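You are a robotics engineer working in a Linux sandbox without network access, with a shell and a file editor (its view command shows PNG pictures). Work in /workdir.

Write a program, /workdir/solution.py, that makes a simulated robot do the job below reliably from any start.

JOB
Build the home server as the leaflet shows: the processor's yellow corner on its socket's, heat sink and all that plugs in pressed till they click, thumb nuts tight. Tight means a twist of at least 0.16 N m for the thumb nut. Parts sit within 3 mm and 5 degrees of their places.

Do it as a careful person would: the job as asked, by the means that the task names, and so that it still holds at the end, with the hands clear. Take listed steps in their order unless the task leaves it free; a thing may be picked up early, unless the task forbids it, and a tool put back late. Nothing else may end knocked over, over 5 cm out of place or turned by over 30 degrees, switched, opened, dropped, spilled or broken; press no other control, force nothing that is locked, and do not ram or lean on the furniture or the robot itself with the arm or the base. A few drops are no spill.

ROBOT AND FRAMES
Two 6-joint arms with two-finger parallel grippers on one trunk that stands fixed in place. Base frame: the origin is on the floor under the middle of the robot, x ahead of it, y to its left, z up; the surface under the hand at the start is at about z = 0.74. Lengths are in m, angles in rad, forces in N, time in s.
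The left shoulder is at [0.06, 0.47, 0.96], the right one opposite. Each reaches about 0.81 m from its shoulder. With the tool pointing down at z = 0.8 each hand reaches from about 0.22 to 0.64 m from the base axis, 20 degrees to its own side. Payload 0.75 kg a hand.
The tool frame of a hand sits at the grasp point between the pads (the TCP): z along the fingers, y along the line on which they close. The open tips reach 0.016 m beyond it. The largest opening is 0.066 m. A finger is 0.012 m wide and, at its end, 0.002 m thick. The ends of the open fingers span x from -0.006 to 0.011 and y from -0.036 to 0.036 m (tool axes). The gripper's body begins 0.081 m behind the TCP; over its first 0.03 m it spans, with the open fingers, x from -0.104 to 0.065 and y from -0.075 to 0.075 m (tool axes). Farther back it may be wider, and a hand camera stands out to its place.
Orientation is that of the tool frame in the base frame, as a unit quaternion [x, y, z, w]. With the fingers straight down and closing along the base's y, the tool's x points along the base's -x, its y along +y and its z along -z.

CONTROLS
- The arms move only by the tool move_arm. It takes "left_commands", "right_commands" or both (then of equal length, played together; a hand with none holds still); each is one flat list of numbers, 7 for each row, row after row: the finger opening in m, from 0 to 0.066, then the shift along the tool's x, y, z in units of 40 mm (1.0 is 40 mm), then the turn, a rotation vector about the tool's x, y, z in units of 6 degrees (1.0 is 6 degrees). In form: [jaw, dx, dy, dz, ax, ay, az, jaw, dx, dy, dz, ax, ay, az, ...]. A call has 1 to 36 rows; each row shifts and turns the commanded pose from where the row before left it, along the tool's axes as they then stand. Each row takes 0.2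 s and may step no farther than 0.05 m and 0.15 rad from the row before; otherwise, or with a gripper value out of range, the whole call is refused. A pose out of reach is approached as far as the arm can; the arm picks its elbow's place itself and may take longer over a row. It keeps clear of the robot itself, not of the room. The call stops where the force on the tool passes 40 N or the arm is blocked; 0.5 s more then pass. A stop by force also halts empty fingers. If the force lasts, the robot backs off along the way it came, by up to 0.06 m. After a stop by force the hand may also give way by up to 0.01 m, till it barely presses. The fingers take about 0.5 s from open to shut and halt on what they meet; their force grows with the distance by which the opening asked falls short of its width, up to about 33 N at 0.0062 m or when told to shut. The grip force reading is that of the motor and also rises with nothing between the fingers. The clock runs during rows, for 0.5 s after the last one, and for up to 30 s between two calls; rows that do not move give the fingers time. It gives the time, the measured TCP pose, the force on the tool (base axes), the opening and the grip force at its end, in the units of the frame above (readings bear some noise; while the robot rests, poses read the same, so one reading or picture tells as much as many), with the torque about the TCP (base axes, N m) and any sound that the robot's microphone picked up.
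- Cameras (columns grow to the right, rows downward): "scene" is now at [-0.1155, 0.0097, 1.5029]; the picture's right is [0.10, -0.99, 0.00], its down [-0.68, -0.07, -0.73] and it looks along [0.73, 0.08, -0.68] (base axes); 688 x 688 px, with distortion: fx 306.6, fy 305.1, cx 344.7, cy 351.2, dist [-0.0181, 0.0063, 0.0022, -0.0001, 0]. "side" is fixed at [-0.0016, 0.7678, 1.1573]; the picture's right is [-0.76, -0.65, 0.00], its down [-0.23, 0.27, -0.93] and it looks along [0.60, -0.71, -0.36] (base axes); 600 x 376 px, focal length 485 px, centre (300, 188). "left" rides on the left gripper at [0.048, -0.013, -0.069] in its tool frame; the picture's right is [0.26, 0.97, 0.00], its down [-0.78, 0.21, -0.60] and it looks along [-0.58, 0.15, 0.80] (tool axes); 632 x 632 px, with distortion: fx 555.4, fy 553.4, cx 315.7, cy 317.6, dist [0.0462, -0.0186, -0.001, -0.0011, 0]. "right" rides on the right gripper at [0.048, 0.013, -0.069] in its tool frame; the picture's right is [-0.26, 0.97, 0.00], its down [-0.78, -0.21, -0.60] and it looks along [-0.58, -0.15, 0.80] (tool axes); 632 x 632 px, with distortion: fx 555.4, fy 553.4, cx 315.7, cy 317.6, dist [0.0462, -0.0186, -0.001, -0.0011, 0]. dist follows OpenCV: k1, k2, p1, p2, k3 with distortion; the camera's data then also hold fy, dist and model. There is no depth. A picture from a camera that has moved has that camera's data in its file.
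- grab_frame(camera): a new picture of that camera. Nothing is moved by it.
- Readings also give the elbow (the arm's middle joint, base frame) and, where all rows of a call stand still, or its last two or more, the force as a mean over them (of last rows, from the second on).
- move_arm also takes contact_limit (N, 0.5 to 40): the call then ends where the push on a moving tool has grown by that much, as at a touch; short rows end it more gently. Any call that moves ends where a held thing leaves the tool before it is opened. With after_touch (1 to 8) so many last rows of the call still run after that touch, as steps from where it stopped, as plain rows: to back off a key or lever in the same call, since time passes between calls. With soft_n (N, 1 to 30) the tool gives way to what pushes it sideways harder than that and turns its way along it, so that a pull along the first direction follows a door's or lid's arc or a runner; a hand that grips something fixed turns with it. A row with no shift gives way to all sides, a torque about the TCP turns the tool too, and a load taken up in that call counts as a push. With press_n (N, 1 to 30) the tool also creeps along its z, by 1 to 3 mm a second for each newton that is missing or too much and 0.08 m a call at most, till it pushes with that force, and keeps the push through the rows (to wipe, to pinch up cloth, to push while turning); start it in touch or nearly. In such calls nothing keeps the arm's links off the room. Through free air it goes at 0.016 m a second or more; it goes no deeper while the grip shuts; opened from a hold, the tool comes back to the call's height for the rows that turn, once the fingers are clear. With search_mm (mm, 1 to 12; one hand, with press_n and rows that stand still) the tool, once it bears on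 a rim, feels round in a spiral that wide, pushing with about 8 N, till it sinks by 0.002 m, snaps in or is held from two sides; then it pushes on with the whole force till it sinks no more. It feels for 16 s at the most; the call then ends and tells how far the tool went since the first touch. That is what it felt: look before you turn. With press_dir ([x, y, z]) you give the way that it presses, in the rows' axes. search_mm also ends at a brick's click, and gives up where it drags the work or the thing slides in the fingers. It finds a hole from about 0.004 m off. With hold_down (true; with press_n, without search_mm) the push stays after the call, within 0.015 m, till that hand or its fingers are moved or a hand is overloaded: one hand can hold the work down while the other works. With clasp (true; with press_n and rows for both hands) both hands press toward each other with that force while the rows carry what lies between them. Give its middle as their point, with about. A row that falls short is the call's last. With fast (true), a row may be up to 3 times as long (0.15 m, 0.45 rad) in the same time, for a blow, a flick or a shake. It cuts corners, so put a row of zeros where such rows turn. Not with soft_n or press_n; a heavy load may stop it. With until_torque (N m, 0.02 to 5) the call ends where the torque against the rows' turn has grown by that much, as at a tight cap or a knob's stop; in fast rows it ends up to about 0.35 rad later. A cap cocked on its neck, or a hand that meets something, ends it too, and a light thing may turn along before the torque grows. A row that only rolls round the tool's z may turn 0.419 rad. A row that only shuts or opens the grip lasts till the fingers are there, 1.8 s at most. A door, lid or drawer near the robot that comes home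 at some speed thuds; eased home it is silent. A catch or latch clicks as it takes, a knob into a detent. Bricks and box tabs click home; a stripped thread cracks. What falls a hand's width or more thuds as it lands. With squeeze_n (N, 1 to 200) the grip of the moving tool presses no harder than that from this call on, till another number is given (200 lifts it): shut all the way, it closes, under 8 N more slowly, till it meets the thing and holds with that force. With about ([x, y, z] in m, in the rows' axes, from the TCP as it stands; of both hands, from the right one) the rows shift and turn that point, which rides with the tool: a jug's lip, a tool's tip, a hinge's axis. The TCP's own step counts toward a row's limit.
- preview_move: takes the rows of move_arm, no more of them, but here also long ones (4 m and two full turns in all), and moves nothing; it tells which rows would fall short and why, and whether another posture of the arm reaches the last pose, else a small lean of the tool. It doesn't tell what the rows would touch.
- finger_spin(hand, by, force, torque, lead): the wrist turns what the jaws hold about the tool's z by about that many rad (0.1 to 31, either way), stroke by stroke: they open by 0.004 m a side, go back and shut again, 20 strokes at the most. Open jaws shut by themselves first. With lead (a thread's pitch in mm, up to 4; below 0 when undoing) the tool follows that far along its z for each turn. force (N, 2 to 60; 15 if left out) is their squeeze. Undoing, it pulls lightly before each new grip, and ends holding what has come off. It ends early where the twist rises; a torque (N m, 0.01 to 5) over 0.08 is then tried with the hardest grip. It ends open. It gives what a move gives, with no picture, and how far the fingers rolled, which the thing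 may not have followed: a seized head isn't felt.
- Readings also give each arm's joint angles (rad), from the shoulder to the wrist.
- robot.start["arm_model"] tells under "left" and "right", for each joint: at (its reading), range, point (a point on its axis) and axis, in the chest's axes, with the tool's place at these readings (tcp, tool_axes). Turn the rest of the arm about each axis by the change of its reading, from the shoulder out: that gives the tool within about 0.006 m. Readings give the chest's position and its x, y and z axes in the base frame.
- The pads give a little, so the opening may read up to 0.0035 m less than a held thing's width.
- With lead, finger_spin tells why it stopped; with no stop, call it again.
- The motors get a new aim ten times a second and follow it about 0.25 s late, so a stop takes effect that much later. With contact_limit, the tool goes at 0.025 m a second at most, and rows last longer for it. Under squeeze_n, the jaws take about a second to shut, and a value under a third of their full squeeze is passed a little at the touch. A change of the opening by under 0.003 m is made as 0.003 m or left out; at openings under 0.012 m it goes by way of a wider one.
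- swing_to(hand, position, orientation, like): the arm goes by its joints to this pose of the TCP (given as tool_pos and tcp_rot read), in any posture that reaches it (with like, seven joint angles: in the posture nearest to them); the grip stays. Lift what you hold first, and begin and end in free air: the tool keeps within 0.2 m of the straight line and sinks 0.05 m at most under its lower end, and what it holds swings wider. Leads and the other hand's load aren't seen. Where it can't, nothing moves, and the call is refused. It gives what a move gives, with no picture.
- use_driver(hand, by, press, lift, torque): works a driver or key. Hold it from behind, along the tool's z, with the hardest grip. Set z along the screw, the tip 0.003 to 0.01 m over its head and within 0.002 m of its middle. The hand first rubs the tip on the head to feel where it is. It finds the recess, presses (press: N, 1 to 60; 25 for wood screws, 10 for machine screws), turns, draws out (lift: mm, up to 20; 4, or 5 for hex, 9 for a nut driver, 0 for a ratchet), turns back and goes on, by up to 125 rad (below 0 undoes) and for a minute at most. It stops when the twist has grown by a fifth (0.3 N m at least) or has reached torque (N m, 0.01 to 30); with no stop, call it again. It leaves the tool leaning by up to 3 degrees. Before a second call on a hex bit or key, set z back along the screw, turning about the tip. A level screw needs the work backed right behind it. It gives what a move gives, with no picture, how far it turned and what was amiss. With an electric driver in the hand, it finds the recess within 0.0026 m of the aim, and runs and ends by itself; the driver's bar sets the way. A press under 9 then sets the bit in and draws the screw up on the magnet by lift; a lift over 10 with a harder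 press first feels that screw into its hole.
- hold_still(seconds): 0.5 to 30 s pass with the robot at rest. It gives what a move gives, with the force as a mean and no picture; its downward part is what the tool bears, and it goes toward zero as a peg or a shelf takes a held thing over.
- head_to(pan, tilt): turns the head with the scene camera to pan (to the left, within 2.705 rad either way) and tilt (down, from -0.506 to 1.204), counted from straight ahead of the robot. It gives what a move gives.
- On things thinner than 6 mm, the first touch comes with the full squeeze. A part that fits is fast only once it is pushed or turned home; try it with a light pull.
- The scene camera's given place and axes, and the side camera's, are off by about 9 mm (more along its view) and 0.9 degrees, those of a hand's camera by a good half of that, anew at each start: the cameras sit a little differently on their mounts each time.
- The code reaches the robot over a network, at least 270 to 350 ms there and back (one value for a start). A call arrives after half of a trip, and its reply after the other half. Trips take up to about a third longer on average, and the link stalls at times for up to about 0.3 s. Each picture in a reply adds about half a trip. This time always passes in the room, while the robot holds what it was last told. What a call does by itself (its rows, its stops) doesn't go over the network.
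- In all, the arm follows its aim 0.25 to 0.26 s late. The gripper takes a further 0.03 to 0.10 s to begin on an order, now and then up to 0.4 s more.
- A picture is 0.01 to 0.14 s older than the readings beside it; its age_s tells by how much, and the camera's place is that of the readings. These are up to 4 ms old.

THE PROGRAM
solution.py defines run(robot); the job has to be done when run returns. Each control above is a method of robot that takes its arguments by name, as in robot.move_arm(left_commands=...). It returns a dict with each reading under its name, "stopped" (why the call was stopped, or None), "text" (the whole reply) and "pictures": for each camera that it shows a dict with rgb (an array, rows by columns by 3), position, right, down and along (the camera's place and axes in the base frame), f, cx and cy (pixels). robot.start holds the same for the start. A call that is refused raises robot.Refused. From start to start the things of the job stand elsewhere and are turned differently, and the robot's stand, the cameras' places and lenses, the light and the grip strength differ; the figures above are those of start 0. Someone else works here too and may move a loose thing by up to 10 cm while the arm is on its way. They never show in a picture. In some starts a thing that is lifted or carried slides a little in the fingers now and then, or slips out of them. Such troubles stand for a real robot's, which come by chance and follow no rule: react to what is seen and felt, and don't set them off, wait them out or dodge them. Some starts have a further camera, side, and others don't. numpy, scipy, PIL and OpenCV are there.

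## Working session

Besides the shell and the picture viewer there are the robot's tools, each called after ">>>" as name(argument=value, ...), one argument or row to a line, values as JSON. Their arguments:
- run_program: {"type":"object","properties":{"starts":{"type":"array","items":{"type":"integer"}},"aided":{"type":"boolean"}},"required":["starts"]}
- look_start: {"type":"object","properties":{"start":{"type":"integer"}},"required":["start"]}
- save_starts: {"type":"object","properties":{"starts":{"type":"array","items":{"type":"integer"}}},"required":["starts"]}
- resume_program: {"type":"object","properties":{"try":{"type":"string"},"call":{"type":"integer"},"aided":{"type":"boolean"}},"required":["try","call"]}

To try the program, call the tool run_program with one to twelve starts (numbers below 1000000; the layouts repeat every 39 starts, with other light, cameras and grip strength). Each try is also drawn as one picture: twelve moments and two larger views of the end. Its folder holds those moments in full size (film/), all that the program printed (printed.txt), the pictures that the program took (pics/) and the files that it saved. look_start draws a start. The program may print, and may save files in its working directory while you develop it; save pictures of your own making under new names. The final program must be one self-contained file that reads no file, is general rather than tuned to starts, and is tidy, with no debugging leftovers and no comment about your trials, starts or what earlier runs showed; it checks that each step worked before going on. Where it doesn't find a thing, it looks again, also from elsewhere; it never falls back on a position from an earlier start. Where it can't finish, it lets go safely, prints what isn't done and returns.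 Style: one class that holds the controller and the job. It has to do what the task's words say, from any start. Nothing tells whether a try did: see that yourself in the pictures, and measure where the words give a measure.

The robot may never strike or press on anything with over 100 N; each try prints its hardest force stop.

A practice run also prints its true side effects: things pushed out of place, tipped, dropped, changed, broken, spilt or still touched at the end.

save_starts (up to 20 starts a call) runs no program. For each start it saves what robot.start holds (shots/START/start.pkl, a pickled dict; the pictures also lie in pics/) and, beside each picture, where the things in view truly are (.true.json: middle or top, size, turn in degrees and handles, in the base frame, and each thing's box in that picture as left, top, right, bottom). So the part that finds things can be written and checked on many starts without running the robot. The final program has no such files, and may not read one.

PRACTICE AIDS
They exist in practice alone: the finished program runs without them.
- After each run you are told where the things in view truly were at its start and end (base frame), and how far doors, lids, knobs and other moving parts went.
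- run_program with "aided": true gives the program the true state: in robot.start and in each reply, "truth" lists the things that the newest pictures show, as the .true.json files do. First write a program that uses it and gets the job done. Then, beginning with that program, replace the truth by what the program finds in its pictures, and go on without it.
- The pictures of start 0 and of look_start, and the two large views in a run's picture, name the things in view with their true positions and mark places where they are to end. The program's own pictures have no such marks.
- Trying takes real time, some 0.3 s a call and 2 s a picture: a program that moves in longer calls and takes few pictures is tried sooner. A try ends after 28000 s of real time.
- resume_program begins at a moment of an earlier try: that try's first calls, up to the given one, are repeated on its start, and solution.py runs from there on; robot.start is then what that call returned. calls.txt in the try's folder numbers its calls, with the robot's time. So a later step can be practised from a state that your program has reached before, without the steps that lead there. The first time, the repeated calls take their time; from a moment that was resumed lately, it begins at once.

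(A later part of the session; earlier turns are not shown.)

```bash
cd /workdir && cat src/70_job.py; cat devtail.py; cat pr.sh; cat e10.py
```

```text
    # ------------------------------------------------------------ the thumb nuts

    def roll(self, side, opening, angle, step=0.41, **options):
        """Sets the fingers, then rolls the tool about its own axis to an angle, counted clockwise from mid-range."""
        way = np.sign(self.chain[side]["axis"][5] @ self.chain[side]["tool"][:3, 2])
        self.jaw[side] = opening
        by = angle - way * self.aim[side][5]
        count = int(abs(by) / step) + 1
        rows = [opening, 0, 0, 0, 0, 0, 0] + [opening, 0, 0, 0, 0, 0, by / count / (6 * DEG)] * count
        reply = self.call("move_arm", **{f"{side}_commands": rows}, **options)
        self.aim[side] = np.r_[self.aim[side][:5], way * angle]
        if reply["stopped"]:
            self.aim[side] = self.angles[side] + self.sag[side]
        self.asked[side] = np.r_[self.asked[side][:5], self.angles[side][5]]
        return reply

    def centre_on(self, side, name, aside=0.0012):
        """Puts the open fingers evenly round a nut on its post, which then lies aside of the tool's axis."""
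        axes = rot("z", yaw_of(self.where(side) @ frame(axes=DOWN))) @ DOWN
        goal = frame(self.goal_of(name)[:3, 3] + 0.0215 * UP, axes) @ frame((-aside, 0, 0))
        self.settle(side, goal, within=1.3 * MM, lean=3 * DEG)
        if self.trend[side][LIFTING].any():
            # With their commands still leading, shoulder and elbow would creep on while the wrist rolls.
            self.trend[side] = np.where(LIFTING, 0, self.trend[side])
            at_rest = self.angles[side] + self.sag[side] + self.strain(side, PINCH, -UP)
            self.play({side: [np.where(LIFTING, at_rest, self.aim[side])]}, step=0.02, still=0)

    def twist_of(self, side, name, angle):
        """The torque that a nut bears: what a short turn takes with it in the fingers, less what it takes without."""
        self.set_jaw(side, NUT_OPENING)
        self.see(self.look(other(side)), "chassis", [spread_of((1.5, 1.5, 0, 0, 0, 0.5))], 0.33)
        self.centre_on(side, name)
        self.roll(side, NUT_OPENING, angle - 0.2)
        self.centre_on(side, name, PINCH[0])
        idle = self.roll(side, NUT_OPENING, angle, 0.08)[f"{side}_moment"][2]
        torque = self.roll(side, 0, angle + 0.34, 0.08)[f"{side}_moment"][2] - idle
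        if self.gap[side] < 0.018:
            raise Trouble(f"the {name} is not on its post")
        return torque

    def tighten(self, side, name, twists):
        """Gives a nut that has stopped a few short, hard turns; tells by the twists so far whether it is tight."""
        for angle in (-0.34, -0.17, 0.0):
            twists.append(self.twist_of(side, name, angle))
            if twists[-1] > 1.35 * TIGHT or sum(torque > TIGHT for torque in twists) > 1:
                return True
            if max(twists) < TIGHT / 2:
                break
        return False

    def screw_down(self, side, name):
        """Turns a nut down its post, stroke by stroke, till it is tight; as it seats, the fingers may roll off it."""
        brisk, twists = min(4, self.rise_of(name) / MM - 1.5), []
        for stroke in range(13):
            self.roll(side, NUT_OPENING, -2.8)
            self.centre_on(side, name)
            stopped = self.roll(side, 0, 2.8, 0.41 if stroke < brisk else 0.17, until_torque=0.15)["stopped"]
            if (stopped or self.gap[side] < 0.0215) and self.tighten(side, name, twists):
                self.set_jaw(side, NUT_OPENING)
                self.believe(name, self.bound[name][1], spread_of((0.4, 0.4, 2, 0.5, 0.5, 1)), "chassis")
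                return
        raise Trouble(f"the {name} does not get tight")

    def pass_over(self, name):
        """Lays a nut on the front of the cover, where the right hand can take it."""
        if not self.held["left"]:
            self.park("right")
            across = np.clip(self.where("chassis")[1, 3] / MM, -55, 55)
            self.fetch("left", name, "chassis", spot((across, -68, 130)))
        self.set_down("left", name)

    # ------------------------------------------------------------ the job

    def fit(self, name):
        """Takes a part from wherever it is to its seat and makes it fast."""
        side, kind = hand_for(name), kind_of(name)
        if kind == "nut" and side == "right" and self.parent[name] not in ("chassis", side):
            self.pass_over(name)
        if kind in REACH:
            self.park(other(side))
        else:
            self.watch(other(side), name)
        if not self.held[side]:
            self.fetch(side, name, "chassis", spot(PARTS[name]["seat"]))
        self.heard = ""
        if not self.entered(name):
            self.carry_over(side, name)
            self.enter(side, name)
        elif kind in REACH:
            self.watch(other(side), name)
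        if kind == "tube":
            self.run_down(side, name)
        elif kind == "cover":
            self.push(side, name, 3, by=self.rise_of(name))
            self.push(side, name, 6)
        elif kind == "nut":
            self.push(side, name, 3, 1.5)
        elif kind in PLUGS:
            self.press_home(side, name)
        self.let_go(side, name)
        if kind == "nut":
            self.screw_down(side, name)
        self.lift(side, 0.035)
        seated = self.sits(side if kind == "processor" else other(side), name)
        if kind in PLUGS and not self.has_clicked() and ("pop" in self.heard or name not in self.clicked):
            self.clicked.update({name} if "snap" in self.heard else ())
            raise Trouble(f"the {name} has not clicked")
        if not (seated or self.has_clicked() or self.sits(side, name)):
            raise Trouble(f"the {name} does not sit in its place")
        self.believe(name, spot(PARTS[name]["seat"]), spread_of((0.4, 0.4, 0.2, 0.2, 0.2, 0.4)), "chassis")
        self.fitted.add(name)
        self.nested.update({name} - {"clear cover"})

    def lose(self, side):
        """Notes that a part has left the fingers; it is expected on whatever was under it."""
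        name, self.held[side] = self.held[side], None
        part = PARTS[name]
        on_chassis, on_tray = (inv(self.where(support)) @ self.where(name) for support in ("chassis", part["on"]))
        if norm(on_chassis[:2, 3] - spot(part["seat"])[:2, 3]) < 0.005:
            support, place = "chassis", spot(part["seat"])
        elif "clear cover" in self.fitted and (np.abs(on_chassis[:2, 3]) < (0.115, 0.095)).all():
            support, place = "chassis", lying(*on_chassis[:2, 3], 0, part["seat"][2] * MM)
        elif norm(on_tray[:2, 3] - spot(part["home"])[:2, 3]) < 0.01:
            support, place = part["on"], lying(*on_tray[:2, 3], yaw_of(on_tray), part["home"][2] * MM)
        else:
            support, place = part["on"], lying(*on_tray[:2, 3], yaw_of(on_tray), 0.003)
        self.believe(name, place, spread_of((2, 2, 2.5, 1, 1, 2)), support)

    def withdraw(self, side):
        """Takes a hand up and away from whatever it touches."""
        self.relax(side)
        name = self.held[side]
        if name and not self.still_holds(side):
            self.lose(side)
        elif name and self.entered(name):
            self.let_go(side, name)
        if not self.held[side] and self.jaw[side] == 0:
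            self.set_jaw(side, self.gap[side] + 0.012)
        if self.where(side)[2, 3] < TABLE_Z + 0.22:
            if self.held[side]:
                self.lift(side, 0.05)
            else:
                self.back_off(side)

    def regroup(self, name):
        """Gets the hands free after a mishap and finds the chassis and a part anew."""
        for side in SIDES:
            self.withdraw(side)
        for side in SIDES:
            self.park(side)
        self.locate(self.look("scene"), "chassis", 0.3)
        self.find("right" if self.held["left"] else "left", "chassis")
        self.sought = {"chassis"}
        if name and name not in self.held.values():
            side = hand_for(name) if self.parent[name] == "chassis" else SIDES[TRAYS.index(self.parent[name])]
            self.park(other(side))
            self.find(side, name)
            self.sought.add(name)

    def persist(self, step, name=None):
        """Does a step of the job; after a mishap it looks again and takes the step up from there."""
        self.sought = set()
        for attempt in range(5):
            try:
                if attempt:
                    self.regroup(name)
                return step()
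            except Trouble as trouble:
                print(f"Trouble: {trouble}")
        raise Trouble(f"the {name} could not be fitted" if name else "the trays could not be put back")

    def install(self, names):
        if not any(self.held.values()):
            self.stage(names)
        self.fit(names[0])

    def give_up(self):
        """Lays down whatever the hands hold and takes them clear."""
        for side in SIDES:
            try:
                self.withdraw(side)
                name = self.held[side]
                if name:
                    self.bound[name] = PARTS[name]["on"], spot(PARTS[name]["home"])
                    self.set_down(side, name)
                self.park(side)
            except (Trouble, self.robot.Refused) as trouble:
                print(f"The {side} hand could not be cleared: {trouble}")

    def build(self):
        names = [name for name in PARTS if name not in self.fitted]
        try:
            self.survey()
            while names:
                self.persist(lambda: self.install(names), names[0])
                names.pop(0)
            self.persist(self.tidy_up)
            for side in SIDES:
                self.park(side)
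            print("The server is built.")
        except (Trouble, self.robot.Refused) as trouble:
            self.give_up()
            print(f"Stopped: {trouble}. Not done: {', '.join(names) or 'tidying up'}.")


def run(robot):
    ServerBuilder(robot).build()
import pickle, time, sys, traceback
sys.path.insert(0,'/workdir')
np.set_printoptions(suppress=True,precision=1,linewidth=200)
def mm(v): return np.array2string(np.asarray(v)/UNITS[:len(v)],precision=1,floatmode='fixed').replace('\n','')
LOG=open('dev.txt','w',buffering=1)
_print=print
def print(*a,**k):
    _print(*a,file=LOG)
    if k.get('loud',True): _print(*a)
class Spy:
    def __init__(s,r): s.r=r; s.start=r.start; s.Refused=r.Refused; s.n=0; s.truth=r.start.get('truth'); s.log=[]; s.t=0; s.spent={}
    def __getattr__(s,k):
        f=getattr(s.r,k)
        def g(**a):
            s.n+=1; t0=time.time(); r=f(**a); s.spent[k]=s.spent.get(k,0)+time.time()-t0
            if r.get('truth'): s.truth=r['truth']
            if 't' in r: s.t=r['t']
            s.last={x:y for x,y in r.items() if x not in('pictures','truth')}
            s.log.append((k,a,s.last))
            if r.get('stopped'): print('   !call',s.n,k,r['stopped'][:130],loud='torque' not in r['stopped'])
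            if r.get('heard'): print('   !heard',s.n,str(r['heard'])[:100],loud='snap' not in str(r['heard']))
            return r
        return g
class Dev(ServerBuilder):
    keep=True
    def __init__(s,robot):
        s.np=0; s.t0=time.time(); s.pic=None
        if 'RESUME' in globals() and robot.start['t']>1:
            s.robot=Spy(robot); st,n,s.robot.start=pickle.load(open(RESUME,'rb')); s.__dict__.update(st); s.robot.n=n; s.cache={}; s.note(robot.start); s.__dict__.setdefault('clicked',set())
        else: super().__init__(Spy(robot))
    def mark(s,tag=''):
        pickle.dump((s.state(),s.robot.n,{k:v for k,v in s.robot.start.items() if k!='pictures'}),open('c%03d.pkl'%s.robot.n,'wb')); s.say('MARK',tag)
    def say(s,*a,loud=False): print('[%d t%.0f r%.0f]'%(s.robot.n,s.robot.t,time.time()-s.t0),*a,loud=loud)
    def state(s): return {k:v for k,v in s.__dict__.items() if k not in('robot','cache','pic','t0','stand_')}
    def look(s,camera):
        pic=super().look(camera); s.np+=1; pic['n']=s.np
        pic['show']=(255*(pic['rgb']/255.)**0.65).astype(np.uint8)
        if s.keep:
            st=s.state(); st['cov']=st['cov'].astype(np.float32); st.pop('stand')
            pickle.dump(({**{k:v for k,v in pic.items() if k not in('show','rgb','hidden')},'jpg':cv2.imencode('.jpg',pic['rgb'],[1,97])[1],'hid':cv2.imencode('.png',pic['hidden'])[1] if 'hidden' in pic else None},st,s.robot.truth),open('p%03d.pkl'%s.np,'wb'))
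        cv2.imwrite('o%03d.jpg'%s.np,pic['show'][:,:,::-1],[1,80])
        return pic
    def match(s,pic,name,extra=0.0):
        f=super().match(pic,name,extra)
        s.say(' pic',pic['n'],pic['camera'][:5],name,'share %.2f count %d'%(f['share'],f['count']),'move',mm(f['move']))
        return f
    def accept(s,f):
        super().accept(f); pic=s.pic
        if 'edges' in f:
            for (u,v),h in zip(pixels(pic,carry(f['pose'],f['edges']['points'])),f['hit']): cv2.circle(pic['show'],(int(u*16),int(v*16)),12,(0,255,255) if h>0.4 else (255,0,0),-1,cv2.LINE_AA,4)
            cv2.imwrite('o%03d.jpg'%pic['n'],pic['show'][:,:,::-1],[1,80])
    def see(s,pic,*a,**k): s.pic=pic; return super().see(pic,*a,**k)
    def hunt(s,pic,name,*a,**k):
        s.pic=pic; old=s.where(name) if name in s.value else None; r=super().hunt(pic,name,*a,**k)
        s.say('HUNT',pic['n'],name,r,mm(apart(s.where(name),old)) if r and old is not None else '',loud=bool(r and old is not None and norm(apart(s.where(name),old)[:2])>0.012)); return r
    def settle(s,side,goal,*a,**k):
        n=s.robot.n; e=apart(goal,s.where(side)); r=super().settle(side,goal,*a,**k)
        s.say(' settle',s.robot.n-n,mm(e),'->',mm(apart(goal,s.where(side))))
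        return r
    def bear(s,side,pose,point,force,**k):
        r=super().bear(side,pose,point,force,**k); force=force[0]
        s.say(' bear',np.asarray(force),'F',np.array(r.get(side+'_mean force')),s.rel(s.held[side]) if s.held[side] else mm(apart(s.where(side),pose)),'gap %.1f'%(s.gap[side]*1e3))
        return r
    def route(s,*a):
        r=super().route(*a)
        if r[0]>0.2: s.say(' TRAVEL risk %.2f'%r[0])
        return r
    def strain(s,side,point,force):
        if point is PINCH: s.say('  haul',side,'pull',force[:2],'F',s.force[side],'gap %.1f'%(s.gap[side]*1e3),'at',mm(carry(s.where(side),PINCH)))
        return super().strain(side,point,force)
    def choose_holds(s,sides,name,path,o):
        c,g=super().choose_holds(sides,name,path,o); s.say('HOLD',name,c,'of',len(path),*['%s %s tilt %.0f'%(x,mm(T[:3,3]),np.arccos(-T[2,2])/DEG) for x,T in g.items()],'goal',mm(path[-1][:2,3]),'%.1f'%(yaw_of(path[-1])/DEG)); return c,g
    def choose_grip(s,side,name,place):
        r=super().choose_grip(side,name,place); s.say('GRIP',side,name,'merit %.2f'%r[0],mm(r[1][:3,3]),'tilt %.0f'%(np.arccos(-r[1][2,2])/DEG)); return r
    def shove(s,name,*goal):
        s.mark('shove '+name); super().shove(name,*goal); s.pos(name)
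    def install(s,names):
        s.mark('install '+names[0]); super().install(names); s.tr(names[0])
    def tidy_up(s): s.mark('tidy'); super().tidy_up()
    def regroup(s,name): s.say('REGROUP',name,loud=True); s.mark('regroup'); super().regroup(name)
    def survey(s):
        if not s.home: super().survey()
        s.say('edge %.3f'%s.table_edge); s.pos('chassis','parts tray','cover tray','clear cover'); s.calib()
    def sits(s,camera,name):
        r=super().sits(camera,name); s.say('SITS',name,r,s.rel(name)); return r
    def screw_down(s,side,name): s.mark('screw '+name); super().screw_down(side,name)
    def roll(s,side,opening,angle,*a,**k):
        r=super().roll(side,opening,angle,*a,**k)
        s.say(' roll jaw %.0f to %.2f q6 %.3f Mz %.2f gap %.1f'%(opening*1e3,angle,s.angles[side][5],r[side+'_moment'][2],s.gap[side]*1e3),'stop' if r['stopped'] else ''); return r
    def twist_of(s,side,name,a):
        r=super().twist_of(side,name,a); s.say('TWIST %.2f'%r,name); return r
    def pos(s,*names):
        for n in names: T=s.where(n); s.say('POS',n,mm(T[:3,3]),'yaw %.1f tilt %.1f'%(yaw_of(T)/DEG,np.arccos(min(T[2,2],1))/DEG))
    def calib(s):
        for side in SIDES:
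            sd=np.sqrt(np.diag(s.cov)); s.say(side,'joints',s.value[side+' joints']/DEG,'sd',np.round(sd[s.index[side+' joints']]/DEG,2).tolist(),'eye',mm(s.value[side+' camera'][:3,3]))
    def rel(s,name): return mm(untwist(inv(s.goal_of(name))@s.where(name)))
    def tr(s,name):
        T=s.robot.truth or []; ch=[t for t in T if t['name']=='server chassis']
        for t in T:
            if t['name'] in name and ch: s.say('   truth',t['name'],t['yaw'],t['tilt'],'in chassis',mm(carry(inv(lying(*ch[0]['centre'][:2],ch[0]['yaw']*DEG)),t['centre'])))
    def end(s): pickle.dump(s.robot.log,open('log.pkl','wb')); s.say('end',{k:int(v) for k,v in s.robot.spent.items()},'cpu %.0f'%time.process_time(),loud=True)
def run(robot):
    print(time.ctime(),loud=False); d=Dev(robot)
    try: experiment(d)
    except Exception: print(traceback.format_exc())
    d.end()
#!/bin/bash
# pr.sh RUN START [from-pattern] [exclude-pattern]
d=/workdir/runs/$(printf %03d $1)_start$2; f=$d/dev.txt; [ -f $f ] || f=$d/printed.txt
sed -n "/${3:-.}/,\$p" $f | grep -Ev "${4:-zzzz}" | sed 's/ sd \[[^]]*\]//; s/  */ /g; s/\[ /[/g; s/ t[0-9]* r[0-9]*\]/]/; s/ share//; s/ count / /' | cut -c1-150
def experiment(d): d.build()
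```

```bash
cd /workdir && ./pr.sh 39 132 "MARK install far right thumb" "haul" | head -40; echo ------; ./pr.sh 39 135 "MARK install far right thumb" "haul" | head -20; grep -h "POS\|edge" runs/039_start132/dev.txt | cut -c1-120; grep -h "POS\|edge" runs/039_start135/dev.txt | cut -c1-120
```

```text
[762] MARK install far right thumb nut
[763] GRIP left far right thumb nut merit -9.00 [0.0 0.0 19.0] tilt 0
Trouble: the left hand has no good grip on the far right thumb nut
[763] REGROUP far right thumb nut
[763] MARK regroup
[767] pic 146 scene chassis 0.46 332 move [-0.1 -1.5 1.1 -0.0 -0.0 0.1]
[769] pic 147 left chassis 0.46 220 move [-0.6 -0.5 -0.1 0.0 0.0 -0.1]
[769] pic 147 left chassis 0.46 215 move [-0.7 -0.5 -0.0 0.1 0.1 -0.1]
[769] pic 147 left chassis 0.46 215 move [-0.1 -0.0 0.1 0.1 0.0 0.0]
[769] pic 147 left chassis 0.06 22 move [2.4 -2.7 0.5 0.1 -0.0 0.6]
[769] pic 147 left chassis 0.06 27 move [-0.4 2.1 -0.5 0.1 -0.1 1.2]
[769] pic 147 left chassis 0.07 23 move [-0.9 10.0 -1.3 0.1 -0.1 -2.2]
[769] HUNT 147 chassis False 
[771] pic 148 left parts tray 0.56 220 move [-0.8 -0.8 -0.2 -0.1 0.0 0.5]
[771] pic 148 left far right thumb nut 0.56 60 move [0.7 0.4 0.0 -0.0 0.0 0.0]
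[771] pic 148 left far right thumb nut 0.57 61 move [0.7 0.5 -0.2 0.0 -0.1 0.6]
[771] pic 148 left far right thumb nut 0.58 62 move [0.3 0.8 -2.5 -0.1 0.2 0.0]
[771] HUNT 148 far right thumb nut False 
[771] MARK install far right thumb nut
[771] GRIP left far right thumb nut merit -9.00 [0.0 0.0 19.0] tilt 0
Trouble: the left hand has no good grip on the far right thumb nut
[771] REGROUP far right thumb nut
[771] MARK regroup
[776] pic 149 scene chassis 0.45 327 move [0.1 -0.2 0.3 -0.0 -0.0 0.1]
[778] pic 150 left chassis 0.46 215 move [0.5 0.4 0.5 0.1 -0.0 -0.1]
[778] pic 150 left chassis 0.46 210 move [0.5 0.5 0.6 0.1 -0.0 -0.1]
[778] pic 150 left chassis 0.46 212 move [-0.0 0.0 0.1 0.1 0.0 0.0]
[778] pic 150 left chassis 0.09 41 move [1.0 -5.4 -0.7 0.0 -0.1 1.8]
[778] pic 150 left chassis 0.07 31 move [0.7 2.3 -0.3 -0.0 0.1 3.8]
[778] pic 150 left chassis 0.08 31 move [7.8 -1.0 0.9 0.1 0.1 2.6]
[778] HUNT 150 chassis False 
[780] pic 151 left parts tray 0.55 213 move [-0.5 -0.7 -0.4 -0.1 0.0 0.1]
[780] pic 151 left far right thumb nut 0.53 57 move [-0.0 0.0 -0.0 -0.0 0.0 0.0]
[780] pic 151 left far right thumb nut 0.53 57 move [0.0 0.1 -0.2 0.1 -0.1 0.2]
[780] pic 151 left far right thumb nut 0.57 61 move [0.5 1.0 -3.3 -0.2 0.2 0.0]
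[780] pic 151 left far right thumb nut 0.58 61 move [-0.2 1.1 -3.2 -0.2 -0.2 -0.0]
[780] HUNT 151 far right thumb nut False 
[780] MARK install far right thumb nut
[780] GRIP left far right thumb nut merit -9.00 [0.0 0.0 19.0] tilt 0
Trouble: the left hand has no good grip on the far right thumb nut
------
[847] MARK install far right thumb nut
[848] GRIP left far right thumb nut merit -9.00 [0.0 0.0 19.0] tilt 0
Trouble: the left hand has no good grip on the far right thumb nut
[848] REGROUP far right thumb nut
[848] MARK regroup
[852] pic 178 scene chassis 0.45 329 move [0.6 -0.8 0.5 -0.0 -0.0 -0.0]
[854] pic 179 left chassis 0.52 251 move [-0.3 -0.6 0.0 0.0 -0.0 -0.0]
[854] pic 179 left chassis 0.51 254 move [-0.3 -0.6 0.1 0.1 -0.0 -0.0]
[854] pic 179 left chassis 0.51 254 move [0.0 0.0 0.0 0.0 -0.0 -0.0]
[854] pic 179 left chassis 0.11 54 move [1.4 -6.3 1.8 0.0 -0.0 3.2]
[854] pic 179 left chassis 0.07 28 move [0.7 -5.0 0.7 -0.0 -0.1 2.9]
[854] pic 179 left chassis 0.07 24 move [11.5 1.1 0.0 0.1 0.0 0.6]
[854] HUNT 179 chassis False 
[856] pic 180 left parts tray 0.66 265 move [-0.8 -1.8 -0.1 -0.0 0.0 0.1]
[856] pic 180 left far right thumb nut 0.64 67 move [0.0 -0.0 0.0 0.0 0.0 0.0]
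[856] pic 180 left far right thumb nut 0.77 81 move [0.0 -1.0 3.8 0.4 0.1 0.8]
[856] HUNT 180 far right thumb nut True [-0.9 0.4 3.8 0.0 -0.4 -23.9]
[856] MARK install far right thumb nut
[856] GRIP left far right thumb nut merit -9.00 [0.0 0.0 19.0] tilt 0
Trouble: the left hand has no good grip on the far right thumb nut
[35 t109 r164] edge 0.346
[35 t109 r164] POS chassis [ 535.2 -130.2  739.5] yaw 9.7 tilt 0.0
[35 t109 r164] POS parts tray [532.3 157.7 740.3] yaw -91.9 tilt 0.0
[35 t109 r164] POS cover tray [ 536.4 -401.2  739.8] yaw -88.6 tilt 0.0
[35 t109 r164] POS clear cover [ 496.2 -402.2  757.9] yaw -88.5 tilt 0.2
[60 t153 r211] POS parts tray [533.5 343.9 740.4] yaw -90.9 tilt 0.0
[94 t225 r263] POS chassis [498.9  48.5 739.2] yaw 9.6 tilt 0.0
[130 t300 r312] POS chassis [494.5  51.6 739.3] yaw -53.1 tilt 0.0
[156 t356 r348] POS chassis [495.0  49.2 739.2] yaw -89.1 tilt 0.0
[182 t415 r382] POS chassis [445.7  83.8 739.2] yaw -89.5 tilt 0.0
[544 t1157 r962] POS chassis [448.2 -99.3 740.1] yaw -89.6 tilt 0.1
[35 t109 r162] edge 0.356
[35 t109 r162] POS chassis [532.2  81.1 739.5] yaw -94.5 tilt 0.0
[35 t109 r162] POS parts tray [548.8 371.3 740.0] yaw -87.6 tilt 0.0
[35 t109 r162] POS cover tray [ 526.5 -191.8  740.4] yaw -89.9 tilt 0.0
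[35 t109 r162] POS clear cover [ 486.5 -191.7  758.4] yaw -89.9 tilt 0.3
[64 t174 r209] POS chassis [454.6  92.0 739.5] yaw -90.1 tilt 0.0
[621 t1296 r1018] POS cover tray [ 455.8 -328.3  741.4] yaw -91.0 tilt 0.0
[653 t1362 r1077] POS chassis [456.3 -71.5 740.5] yaw -89.6 tilt 0.0
```

```bash
cd /workdir && ./pr.sh 39 144 "MARK install near left spacer" "haul| chassis 0" | head -90
```

```text
[672] MARK install near left spacer tube
[673] GRIP right near left spacer tube merit 1.42 [0.0 2.3 109.8] tilt 12
[675] pic 125 right cover tray 0.71 102 move [1.1 1.2 -1.7 -0.1 0.0 0.0]
[675] pic 125 right near left spacer tube 0.71 49 move [-0.0 -0.4 0.3 -0.0 -0.1 -0.2]
[677] settle 2 [-0.4 2.8 -37.8 -0.1 1.4 -0.2] -> [0.3 0.1 2.3 -0.5 0.4 -0.6]
[680] settle 2 [1.9 0.3 -0.4 0.1 -0.0 0.1] -> [-0.8 0.2 -0.8 0.1 0.2 0.3]
[686] pic 126 left chassis 0.60 151 move [-0.7 0.7 -0.3 0.0 0.0 0.2]
[687] pic 127 left chassis 0.62 159 move [-0.1 0.1 0.1 0.0 0.0 0.1]
[687] pic 127 left near left spacer tube 0.47 35 move [-0.4 -0.9 -0.1 -0.3 0.2 -0.1]
[687] pic 127 left near left spacer tube 0.69 48 move [-0.6 -10.6 7.0 -1.5 0.6 0.7]
[692] settle 5 [6.2 5.5 -18.1 0.6 -1.4 -0.9] -> [0.8 1.9 -2.9 -0.3 0.7 0.4]
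[692] TRAVEL risk 0.65
[695] pic 128 left chassis 0.55 204 move [0.7 -0.3 0.3 0.0 -0.0 -0.1]
[695] pic 128 left near left spacer tube 0.21 11 move [-0.2 -2.6 -0.3 -0.3 0.0 -0.0]
[695] pic 128 left near left spacer tube 0.72 38 move [0.6 2.9 7.4 -4.4 0.0 0.4]
[700] settle 5 [-4.4 -6.9 -15.0 3.2 -1.4 -0.0] -> [2.8 4.4 -7.2 -0.5 0.8 0.1]
[701] bear [0. 0. 0.] F [8.8 15. 1.3] [-0.2 -0.0 132.0 1.9 -0.4 0.1] gap 13.5
[702] bear [-0. -0. -4.] F [9.4 14.7 1.4] [0.5 -1.7 129.0 1.6 -0.6 0.1] gap 13.5
[706] pic 129 left chassis 0.57 215 move [0.4 -0.4 0.1 -0.0 -0.0 -0.1]
[706] pic 129 left near left spacer tube 0.60 26 move [2.0 -0.8 2.0 -0.7 -0.8 0.4]
[706] pic 129 left near left spacer tube 0.58 24 move [0.7 -0.4 3.8 -0.6 -0.4 -0.1]
[711] settle 5 [1.5 3.0 -12.6 -0.5 1.7 -0.5] -> [1.1 1.8 3.5 0.6 -0.1 0.3]
[713] pic 130 left chassis 0.68 257 move [-0.2 0.0 -0.0 0.0 0.0 -0.0]
[713] pic 130 left near left spacer tube 0.53 47 move [-0.5 0.3 1.3 0.2 0.1 -0.0]
[713] pic 130 left near left spacer tube 0.55 48 move [-0.4 -0.3 4.3 0.4 -0.1 -0.1]
[717] settle 4 [1.1 1.5 0.4 0.4 -0.2 0.3] -> [-0.4 -0.7 1.4 0.3 -0.1 -0.1]
[718] bear [0. 0. 0.] F [-0.9 -1. 3.3] [0.2 1.7 132.8 -0.1 -0.1 0.1] gap 13.5
[719] bear [-0. -0. -4.] F [-0.8 -1.4 2.2] [-0.2 0.2 129.8 -0.5 0.1 0.1] gap 13.5
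[723] pic 131 left chassis 0.65 217 move [-0.5 0.3 0.1 0.1 0.0 -0.0]
[723] pic 131 left near left spacer tube 0.54 50 move [-0.3 -0.5 1.1 0.4 -0.2 1.1]
[723] pic 131 left near left spacer tube 0.65 50 move [-0.3 10.5 -1.0 9.9 -0.2 -0.0]
[726] settle 3 [2.4 4.2 -11.7 -8.6 4.9 0.0] -> [-0.6 0.0 0.9 -0.3 -0.2 0.1]
[726] TRAVEL risk 0.33
[728] pic 132 left chassis 0.59 205 move [-0.1 -0.1 -0.3 0.0 0.0 0.0]
[728] pic 132 left near left spacer tube 0.15 5 move [-0.1 -0.4 -0.2 0.9 0.0 0.0]
[728] pic 132 left near left spacer tube 0.60 26 move [0.7 8.4 -3.5 3.6 -0.4 0.9]
[733] settle 5 [-0.1 0.8 29.8 -0.4 0.1 -0.8] -> [-1.1 -0.2 -3.6 0.1 -0.3 0.2]
[734] bear [0. 0. 0.] F [-9.4 -14.1 -3.9] [-0.4 0.3 127.4 -1.0 0.5 -0.0] gap 13.5
[736] pic 133 left chassis 0.56 207 move [-0.1 -0.5 -0.5 -0.0 0.0 0.0]
[736] pic 133 left near left spacer tube 0.09 4 move [-0.0 -0.2 0.2 0.0 0.0 -0.0]
[736] pic 133 left near left spacer tube 0.72 32 move [0.9 11.8 0.2 7.3 -0.6 -1.0]
[739] pic 134 left chassis 0.59 210 move [-0.3 -0.3 -0.5 -0.0 0.0 0.0]
[739] pic 134 left near left spacer tube 0.70 35 move [-1.3 0.3 -0.1 0.0 0.4 -0.1]
[739] pic 134 left near left spacer tube 0.77 39 move [1.3 -2.0 0.6 -1.0 -0.5 0.3]
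[744] settle 5 [3.2 0.1 -5.2 -6.6 3.2 0.7] -> [98.5 161.9 77.1 -5.6 5.0 -3.5]
[746] pic 135 left chassis 0.66 251 move [0.7 0.5 1.1 0.1 -0.1 0.0]
[746] pic 135 left near left spacer tube 0.79 69 move [1.0 -1.9 -0.3 -0.8 -0.2 0.0]
[746] pic 135 left near left spacer tube 0.80 70 move [0.5 -4.7 -1.1 -1.1 0.2 0.8]
[751] settle 5 [98.6 162.8 74.5 -4.8 4.8 -3.5] -> [127.7 69.7 63.0 -8.5 0.2 8.4]
[753] bear [0. 0. 0.] F None [-162.8 14.3 126.1 4.6 8.0 -9.0] gap 13.5
Trouble: the right hand cannot reach that far
[753] REGROUP near left spacer tube
[753] MARK regroup
[758] pic 136 scene chassis 0.60 402 move [0.5 0.3 -0.2 -0.0 0.0 0.0]
[760] pic 137 left chassis 0.66 300 move [0.2 -0.3 -0.1 0.0 0.1 -0.1]
[760] MARK install near left spacer tube
Trouble: the right hand cannot reach that far
[761] REGROUP near left spacer tube
[761] MARK regroup
[765] TRAVEL risk 1.19
Trouble: the right hand has no clear way
[765] REGROUP near left spacer tube
[765] MARK regroup
[768] TRAVEL risk 1.21
Trouble: the right hand has no clear way
[768] REGROUP near left spacer tube
[768] MARK regroup
[771] TRAVEL risk 1.25
Trouble: the right hand has no clear way
[774] TRAVEL risk 1.36
[774] TRAVEL risk 1.26
The right hand could not be cleared: the right hand has no clear way
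Stopped: the near left spacer tube could not be fitted. Not done: near left spacer tube, far right spacer tube, near right spacer tube, clear cover, f
[774] end {'move_arm': 833, 'grab_frame': 141} cpu 251
```

```bash
cd /workdir && cat q1.py; python3 q1.py 39 144 730 760 | cut -c1-230
```

```text
import pickle,sys,numpy as np
np.set_printoptions(suppress=True,precision=3,linewidth=200)
run,start,a,b=sys.argv[1:5]
L=pickle.load(open(f'runs/{int(run):03d}_start{start}/log.pkl','rb'))
off=int(sys.argv[5]) if len(sys.argv)>5 else 0
for n in range(int(a),int(b)+1):
    k,ar,r=L[n-1-off]
    sides=[s for s in('left','right') if s+'_commands' in ar]
    print(n,k,{x:y for x,y in ar.items() if 'commands' not in x},'t',r.get('t'),r.get('stopped'),r.get('heard'))
    for s in sides:
        c=np.array(ar[s+'_commands']).reshape(-1,7)
        print('   ',s,len(c),'rows jaw',c[0,0],'len mm',np.round(np.linalg.norm(c[:,1:4],axis=1)*40).astype(int).tolist(),'deg',np.round(np.linalg.norm(c[:,4:],axis=1)*6).astype(int).tolist())
        print('    pos',r[s+'_tool_pos'],'F',r[s+'_force'],'gap',r[s+'_finger_gap'],'grip',r[s+'_grip_force'])
730 move_arm {} t 1570.3 None None
    right 5 rows jaw 0.0 len mm [11, 11, 11, 0, 0] deg [1, 1, 1, 0, 0]
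    pos [0.3585, 0.0104, 0.9806] F [-9.9, -15.7, -7.4] gap 0.0135 grip 32.8
731 move_arm {} t 1571.7 None None
    right 3 rows jaw 0.0 len mm [7, 0, 0] deg [1, 0, 0]
    pos [0.3612, 0.0143, 0.9837] F [-7.1, -9.1, -4.7] gap 0.0135 grip 32.9
732 move_arm {} t 1573.2 None None
    right 3 rows jaw 0.0 len mm [2, 0, 0] deg [0, 0, 0]
    pos [0.3621, 0.0156, 0.9907] F [-10.3, -16.2, -5.7] gap 0.0135 grip 33.2
733 move_arm {} t 1574.6 None None
    right 3 rows jaw 0.0 len mm [5, 0, 0] deg [1, 0, 0]
    pos [0.3617, 0.015, 0.9894] F [-9.7, -13.7, -4.6] gap 0.0135 grip 33.0
734 move_arm {} t 1576.5 None None
    right 5 rows jaw 0.0 len mm [4, 4, 4, 0, 0] deg [0, 0, 0, 0, 0]
    pos [0.3619, 0.0166, 0.9781] F [-11.2, -15.5, -5.1] gap 0.0135 grip 33.0
735 move_arm {} t 1577.8 None None
    right 2 rows jaw 0.0 len mm [7, 0] deg [2, 0]
    pos [0.3595, 0.015, 0.9685] F [14.7, 21.8, 2.9] gap 0.0135 grip 33.4
736 grab_frame {'camera': 'left'} t None None None
737 move_arm {} t 1580.3 None None
    right 2 rows jaw 0.0 len mm [7, 0] deg [1, 0]
    pos [0.3592, 0.0154, 0.9662] F [7.2, 11.3, 1.8] gap 0.0135 grip 32.6
738 move_arm {} t 1582.2 None None
    right 5 rows jaw 0.0 len mm [2, 5, 8, 7, 0] deg [0, 1, 0, 0, 0]
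    pos [0.3582, 0.0148, 0.9941] F [-11.3, -19.1, -6.0] gap 0.0135 grip 33.1
739 grab_frame {'camera': 'left'} t None None None
740 move_arm {} t 1585.7 None None
    right 4 rows jaw 0.0 len mm [5, 9, 0, 0] deg [3, 3, 0, 0]
    pos [0.3558, 0.0059, 0.9812] F [5.5, 8.9, 3.4] gap 0.0135 grip 32.9
741 move_arm {} t 1587.2 None None
    right 3 rows jaw 0.0 len mm [4, 0, 0] deg [2, 0, 0]
    pos [0.3559, 0.0042, 0.974] F [14.2, 21.8, 3.9] gap 0.0135 grip 33.0
742 move_arm {} t 1589.0 None None
    right 5 rows jaw 0.0 len mm [5, 6, 8, 0, 0] deg [1, 1, 1, 0, 0]
    pos [0.3457, -0.0132, 0.9746] F [11.6, 18.7, 2.4] gap 0.0135 grip 33.2
743 move_arm {} t 1591.5 None None
    right 8 rows jaw 0.0 len mm [7, 8, 8, 9, 10, 11, 0, 0] deg [0, 0, 0, 0, 0, 0, 0, 0]
    pos [0.3204, -0.053, 0.9534] F [8.6, 13.3, 0.1] gap 0.0135 grip 32.9
744 move_arm {} t 1595.2 None None
    right 14 rows jaw 0.0 len mm [8, 9, 9, 9, 10, 10, 10, 11, 11, 11, 11, 12, 0, 0] deg [0, 0, 0, 0, 0, 0, 0, 0, 0, 0, 0, 0, 0, 0]
    pos [0.2629, -0.1467, 0.9103] F [6.3, 8.8, -1.3] gap 0.0135 grip 32.7
745 move_arm {} t 1598.6 None None
    left 12 rows jaw 0.066 len mm [24, 22, 20, 19, 17, 15, 14, 13, 13, 2, 0, 0] deg [6, 6, 7, 7, 7, 7, 7, 7, 7, 1, 0, 0]
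    pos [0.4365, 0.1213, 1.0382] F [-17.4, 12.3, -8.2] gap 0.0659 grip 0.0
746 grab_frame {'camera': 'left'} t None None None
747 move_arm {} t 1604.0 None None
    right 25 rows jaw 0.0 len mm [9, 10, 10, 10, 10, 10, 10, 10, 11, 11, 11, 11, 11, 11, 11, 11, 11, 12, 12, 12, 12, 12, 12, 0, 0] deg [0, 0, 0, 0, 0, 0, 0, 0, 0, 0, 0, 0, 0, 0, 0, 0, 0, 0, 0, 0, 0, 0, 0, 0, 0]
    pos [0.1869, -0.2704, 0.8483] F [4.2, 6.5, -3.1] gap 0.0135 grip 32.6
748 move_arm {} t 1605.0 None None
    right 36 rows jaw 0.0 len mm [12, 12, 12, 12, 12, 12, 12, 12, 12, 12, 12, 12, 12, 12, 12, 12, 12, 12, 12, 12, 12, 12, 12, 12, 12, 11, 11, 11, 11, 11, 11, 11, 11, 11, 0, 0] deg [0, 0, 0, 0, 0, 0, 0, 0, 0, 0, 0, 0, 0, 0, 0, 0, 0
    pos [0.1868, -0.2707, 0.8483] F [3.8, 6.5, -3.2] gap 0.0135 grip 33.3
749 move_arm {} t 1606.1 None None
    right 31 rows jaw 0.0 len mm [13, 12, 12, 12, 12, 12, 12, 11, 11, 11, 11, 10, 10, 10, 10, 10, 9, 9, 9, 9, 8, 8, 8, 7, 7, 7, 7, 6, 6, 0, 0] deg [0, 0, 0, 0, 0, 0, 0, 0, 0, 0, 0, 0, 0, 0, 0, 0, 0, 0, 0, 0, 0, 0, 0, 0, 0, 0, 0, 0
    pos [0.1867, -0.2708, 0.8482] F [4.2, 6.2, -3.5] gap 0.0135 grip 32.9
750 move_arm {} t 1607.2 None None
    right 13 rows jaw 0.0 len mm [14, 12, 10, 8, 5, 3, 1, 2, 4, 7, 9, 0, 0] deg [1, 1, 1, 1, 1, 1, 1, 1, 1, 1, 1, 0, 0]
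    pos [0.1867, -0.2709, 0.8482] F [3.8, 5.3, -2.6] gap 0.0135 grip 32.4
751 move_arm {} t 1613.8 None None
    right 29 rows jaw 0.0 len mm [4, 5, 5, 5, 6, 6, 7, 7, 7, 8, 8, 8, 9, 9, 9, 10, 10, 10, 11, 11, 11, 12, 12, 12, 12, 13, 13, 0, 0] deg [1, 1, 1, 1, 1, 1, 1, 1, 1, 1, 1, 1, 1, 1, 1, 1, 1, 1, 1, 1, 1, 1, 1, 1, 1, 1, 1, 0, 0]
    pos [0.2334, -0.0543, 0.9231] F [-4.5, -10.6, -1.3] gap 0.0135 grip 32.5
752 move_arm {} t 1621.9 None None
    right 36 rows jaw 0.0 len mm [4, 4, 4, 4, 4, 4, 4, 4, 4, 4, 4, 4, 4, 4, 4, 4, 4, 4, 4, 4, 4, 4, 4, 4, 4, 4, 4, 4, 4, 4, 4, 4, 4, 4, 4, 4] deg [0, 0, 0, 0, 0, 0, 0, 0, 0, 0, 0, 0, 0, 0, 0, 0, 0, 0, 0, 0, 0, 0, 0, 0, 0, 0, 0, 0,
    pos [0.2302, 0.0706, 0.9709] F [-7.5, -19.6, -4.5] gap 0.0135 grip 33.3
753 move_arm {} t 1624.0 None None
    right 22 rows jaw 0.0 len mm [4, 4, 4, 4, 4, 4, 4, 4, 4, 4, 4, 4, 4, 4, 4, 4, 4, 4, 4, 4, 0, 0] deg [0, 0, 0, 0, 0, 0, 0, 0, 0, 0, 0, 0, 0, 0, 0, 0, 0, 0, 0, 0, 0, 0]
    pos [0.2326, 0.0903, 0.9777] F [-2.7, -9.4, -0.5] gap 0.0135 grip 33.0
754 move_arm {} t 1625.2 None None
    left 2 rows jaw 0.066 len mm [5, 0] deg [0, 0]
    pos [0.4369, 0.1219, 1.0417] F [-16.4, 11.6, -7.6] gap 0.0659 grip 0.0
755 move_arm {} t 1626.3 None None
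    right 13 rows jaw 0.0 len mm [18, 18, 18, 18, 18, 18, 18, 18, 18, 18, 19, 19, 0] deg [2, 2, 2, 2, 2, 2, 2, 2, 2, 2, 2, 2, 0]
    pos [0.2327, 0.0906, 0.9783] F [-0.1, -2.7, 0.5] gap 0.0135 grip 33.4
756 move_arm {} t 1631.7 None None
    left 22 rows jaw 0.066 len mm [13, 13, 13, 13, 13, 13, 14, 14, 14, 14, 14, 14, 15, 15, 15, 15, 15, 15, 16, 4, 0, 0] deg [7, 7, 7, 7, 7, 7, 7, 7, 7, 7, 7, 7, 7, 7, 7, 7, 7, 7, 7, 2, 0, 0]
    pos [0.3605, 0.3675, 1.0595] F [9.5, -4.6, 4.3] gap 0.0659 grip 0.0
757 move_arm {} t 1635.8 None None
    right 22 rows jaw 0.0 len mm [25, 25, 25, 25, 25, 25, 25, 24, 24, 24, 24, 24, 24, 24, 24, 23, 23, 23, 23, 6, 0, 0] deg [2, 2, 2, 2, 2, 2, 2, 2, 2, 2, 2, 2, 2, 2, 2, 2, 2, 2, 2, 1, 0, 0]
    pos [0.197, -0.1776, 0.8243] F [4.8, 7.3, -3.7] gap 0.0135 grip 32.6
758 grab_frame {'camera': 'scene'} t None None None
759 move_arm {} t 1640.5 None None
    left 14 rows jaw 0.066 len mm [32, 33, 34, 34, 35, 36, 36, 37, 38, 38, 39, 9, 0, 0] deg [5, 5, 5, 5, 5, 5, 5, 5, 5, 5, 5, 1, 0, 0]
    pos [0.3724, 0.001, 0.982] F [-12.3, 18.0, -6.0] gap 0.0659 grip 0.0
760 grab_frame {'camera': 'left'} t None None None
```

```bash
cd /workdir && cat tools.py; cat runs/039_start144/printed.txt | tail -30 | cut -c1-250; ls runs/039_start144 | grep -v "^[opc][0-9]"
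```

```text
import numpy as np, cv2, json, pickle, glob, os
def load(png):
    p=json.load(open(png[:-4]+'.json'))
    p['rgb']=cv2.imread(png)[:,:,::-1].copy()
    return p
def camT(p):
    Rm=np.c_[p['right'],p['down'],p['along']]
    u,_,vt=np.linalg.svd(Rm)
    T=np.eye(4); T[:3,:3]=u@vt; T[:3,3]=p['position']; return T
def proj(p,P,T=None):
    T=camT(p) if T is None else T
    Q=(np.asarray(P,float)-T[:3,3])@T[:3,:3]
    x=Q[...,0]/Q[...,2]; y=Q[...,1]/Q[...,2]
    k1,k2,p1,p2,k3=p.get('dist',[0]*5)
    r2=x*x+y*y; s=1+r2*(k1+r2*(k2+r2*k3))
    xd=x*s+2*p1*x*y+p2*(r2+2*x*x); yd=y*s+p1*(r2+2*y*y)+2*p2*x*y
    return np.stack([p['f']*xd+p['cx'],p.get('fy',p['f'])*yd+p['cy']],-1)
def rays(p,uv):
    K=np.array([[p['f'],0,p['cx']],[0,p.get('fy',p['f']),p['cy']],[0,0,1]])
    n=cv2.undistortPoints(np.asarray(uv,float).reshape(-1,1,2),K,np.array(p.get('dist',[0]*5),float)).reshape(-1,2)
    return np.c_[n,np.ones(len(n))]
def onplane(p,uv,z,T=None):
    T=camT(p) if T is None else T
    d=rays(p,uv)@T[:3,:3].T
    return T[:3,3]+d*((z-T[2,3])/d[:,2])[:,None]
def top(p,z,x0,x1,y0,y1,res,T=None):
    xs=np.arange(x1,x0,-res); ys=np.arange(y1,y0,-res)
    X,Y=np.meshgrid(xs,ys,indexing='ij')
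    uv=proj(p,np.stack([X,Y,np.full_like(X,z)],-1),T).astype(np.float32)
    return cv2.remap(p['rgb'],uv[...,0],uv[...,1],cv2.INTER_CUBIC)
def save(name,rgb): cv2.imwrite('/workdir/v/'+name+'.png',np.ascontiguousarray(rgb[:,:,::-1]))
def grid(ims,n):
    h=max(i.shape[0] for i in ims); w=max(i.shape[1] for i in ims)
    ims=[np.pad(i,((0,h-i.shape[0]),(0,w-i.shape[1]),(0,0))) for i in ims]
    while len(ims)%n: ims.append(np.zeros_like(ims[0]))
    return np.vstack([np.hstack(ims[i:i+n]) for i in range(0,len(ims),n)])
def rd(run): return glob.glob('/workdir/runs/%03d_start%s'%(run if isinstance(run,tuple) else (run,'*')))[0]
def ov(run,ns,k=0.7,per=3,name='a'): save(name,cv2.resize(grid([lab(cv2.imread(rd(run)+'/o%03d.jpg'%n)[:,:,::-1],n) for n in ns],per),None,fx=k,fy=k,interpolation=cv2.INTER_AREA))
def pk(run,n):
    pic,st,T=pickle.load(open(rd(run)+f'/p{n:03d}.pkl','rb'))
    if 'jpg' in pic:
        import core
        pic['rgb']=cv2.imdecode(pic['jpg'],1); st['cov']=st['cov'].astype(float); st['stand']=core.skin(core.STAND,15)
        if pic['hid'] is not None: pic['hidden']=cv2.imdecode(pic['hid'],0)
    return pic,st,T
def lab(im,t):
    im=im.copy(); cv2.putText(im,str(t),(5,22),0,0.7,(255,255,0),2); return im
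def bright(im,g=0.7): return (255*(im/255.)**g).astype(np.uint8)
def crop(im,x,y,w,h,k,g=0.5):
    c=cv2.resize(bright(im[y:y+h,x:x+w],g),None,fx=k,fy=k,interpolation=cv2.INTER_CUBIC)
    for u in range((x+19)//20*20,x+w,20): cv2.putText(c,str(u),(int((u-x+.5)*k),10),0,0.35,(255,255,0)); cv2.line(c,(int((u-x+.5)*k),0),(int((u-x+.5)*k),14),(255,255,0))
    for v in range((y+19)//20*20,y+h,20): cv2.putText(c,str(v),(0,int((v-y+.5)*k)),0,0.35,(255,255,0)); cv2.line(c,(0,int((v-y+.5)*k)),(14,int((v-y+.5)*k)),(255,255,0))
    return c
def plan(p,T,z,x0,x1,y0,y1,res=0.25,g=0.6,step=10):
    """view of plane z (mm, body frame; T = camera in body) with a mm grid"""
    xs=np.arange(x0,x1,res); ys=np.arange(y1,y0,-res)
    X,Y=np.meshgrid(xs,ys)
    uv=proj(p,np.stack([X,Y,np.full_like(X,z)],-1)/1000,T).astype(np.float32)
    im=bright(cv2.remap(p['rgb'],uv[...,0],uv[...,1],cv2.INTER_CUBIC),g)
    for x in range(int(np.ceil(x0/step))*step,int(x1),step):
        u=int(round((x-x0)/res)); cv2.putText(im,str(x),(u-8,10),0,0.33,(255,255,0))
        for y in range(int(np.ceil(y0/step))*step,int(y1),step):
            v=int(round((y1-y)/res)); cv2.drawMarker(im,(u,v),(255,0,0),0,3)
    for y in range(int(np.ceil(y0/step))*step,int(y1),step): cv2.putText(im,str(y),(0,int(round((y1-y)/res))+3),0,0.33,(255,255,0))
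    return im
def restore(run,n):
    import core
    pic,st,T=pk(run,n); d=core.ServerBuilder.__new__(core.ServerBuilder); d.__dict__.update(st); d.cache={}
    return d,pic,T
def scatter(sets,title='',w=520,h=380):
    im=np.full((h,w,3),255,np.uint8); X=np.concatenate([s[0] for s in sets]); Y=np.concatenate([s[1] for s in sets])
    x0,x1,y0,y1=X.min(),X.max()+1e-9,Y.min(),Y.max()+1e-9
    px=lambda x:int(45+(x-x0)/(x1-x0)*(w-60)); py=lambda y:int(h-25-(y-y0)/(y1-y0)*(h-50))
    for v in np.linspace(x0,x1,6): cv2.line(im,(px(v),0),(px(v),h),(220,)*3); cv2.putText(im,'%.3g'%v,(px(v)-15,h-8),0,0.4,(0,0,0))
    for v in np.linspace(y0,y1,6): cv2.line(im,(0,py(v)),(w,py(v)),(220,)*3); cv2.putText(im,'%.3g'%v,(2,py(v)),0,0.4,(0,0,0))
    for xs,ys,c in sets:
        for x,y in zip(xs,ys): cv2.circle(im,(px(x),py(y)),3,c,-1)
    cv2.putText(im,title,(w//2,15),0,0.5,(0,0,0)); return im
def overlay(p,f,g=0.6,k=1):
    import core
    im=cv2.resize(bright(p['rgb'],g),None,fx=k,fy=k,interpolation=cv2.INTER_CUBIC)
    if 'edges' in f:
        for (u,v),h in zip((core.pixels(p,core.carry(f['pose'],f['edges']['points']))+0.5)*k-0.5,f['hit']): cv2.circle(im,(int(u*16),int(v*16)),14,(0,255,255) if h>0.4 else (255,0,0),-1,cv2.LINE_AA,4)
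    return im
def around(p,f,k=2,g=0.6,m=20,size=None):
    import core
    uv=core.pixels(p,core.carry(f['pose'],f['edges']['points'])); a=np.maximum(uv.min(0)-m,0).astype(int); b=(uv.max(0)+m).astype(int)
    if size: k=size/(b-a).max()
    return overlay(p,f,g,k)[int(a[1]*k):int(b[1]*k),int(a[0]*k):int(b[0]*k)]
def wire(p,blocks,pose,k=4,g=0.6,m=15,size=None,color=(0,255,255)):
    import core, itertools
    segs=[]
    for b in blocks:
        if b['round']:
            c=(b['low']+b['high'])/2; r=(b['high']-b['low'])[0]/2; a=np.linspace(0,2*np.pi,25)
            for z in (b['low'][2],b['high'][2]): segs.append(np.c_[c[0]+r*np.cos(a),c[1]+r*np.sin(a),np.full(25,z)])
        else:
            C=np.array(list(itertools.product(*zip(b['low'],b['high']))))
            segs+=[np.linspace(C[i],C[j],5) for i in range(8) for j in range(i) if bin(i^j).count('1')==1]
    U=[core.pixels(p,core.carry(pose,s/1000)) for s in segs]; A=np.concatenate(U); h,w=p['rgb'].shape[:2]
    a=np.clip(A.min(0)-m,0,[w-40,h-40]).astype(int); b=np.clip(A.max(0)+m,a+30,[w,h]).astype(int)
    if size: k=size/(b-a).max()
    im=cv2.resize(bright(p['rgb'][a[1]:b[1],a[0]:b[0]],g),None,fx=k,fy=k,interpolation=cv2.INTER_CUBIC); raw=im.copy()
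    for u in U: cv2.polylines(im,[(((u-a+0.5)*k-0.5)*16).astype(np.int32)],False,color,1,cv2.LINE_AA,4)
    return im,raw
[35 t110 r185] HUNT 12 clear cover True [-20.8 -24.5   0.7  -0.1  -0.1  91.6]
   !heard 432 pop
Trouble: the grey drive has not clicked
[433 t938 r791] REGROUP grey drive
   !heard 546 pop
Trouble: the yellow drive has not clicked
[547 t1171 r969] REGROUP yellow drive
   !call 568 move_arm stopped in row 3 (left hand): the force on the tool passed its limit at 40 N (the readings are from after the stop); the commanded
Trouble: the right hand cannot reach that far
[753 t1624 r1351] REGROUP near left spacer tube
Trouble: the right hand cannot reach that far
[761 t1645 r1368] REGROUP near left spacer tube
Trouble: the right hand has no clear way
[765 t1653 r1377] REGROUP near left spacer tube
Trouble: the right hand has no clear way
[768 t1659 r1384] REGROUP near left spacer tube
Trouble: the right hand has no clear way
The right hand could not be cleared: the right hand has no clear way
Stopped: the near left spacer tube could not be fitted. Not done: near left spacer tube, far right spacer tube, near right spacer tube, clear cover, far right thumb nut, near right thumb nut, near left thumb nut, far left thumb nut.
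[774 t1671 r1406] end {'move_arm': 833, 'grab_frame': 141} cpu 251
calls.txt
dev.txt
film
film.png
log.pkl
pics
printed.txt
solution.py
```

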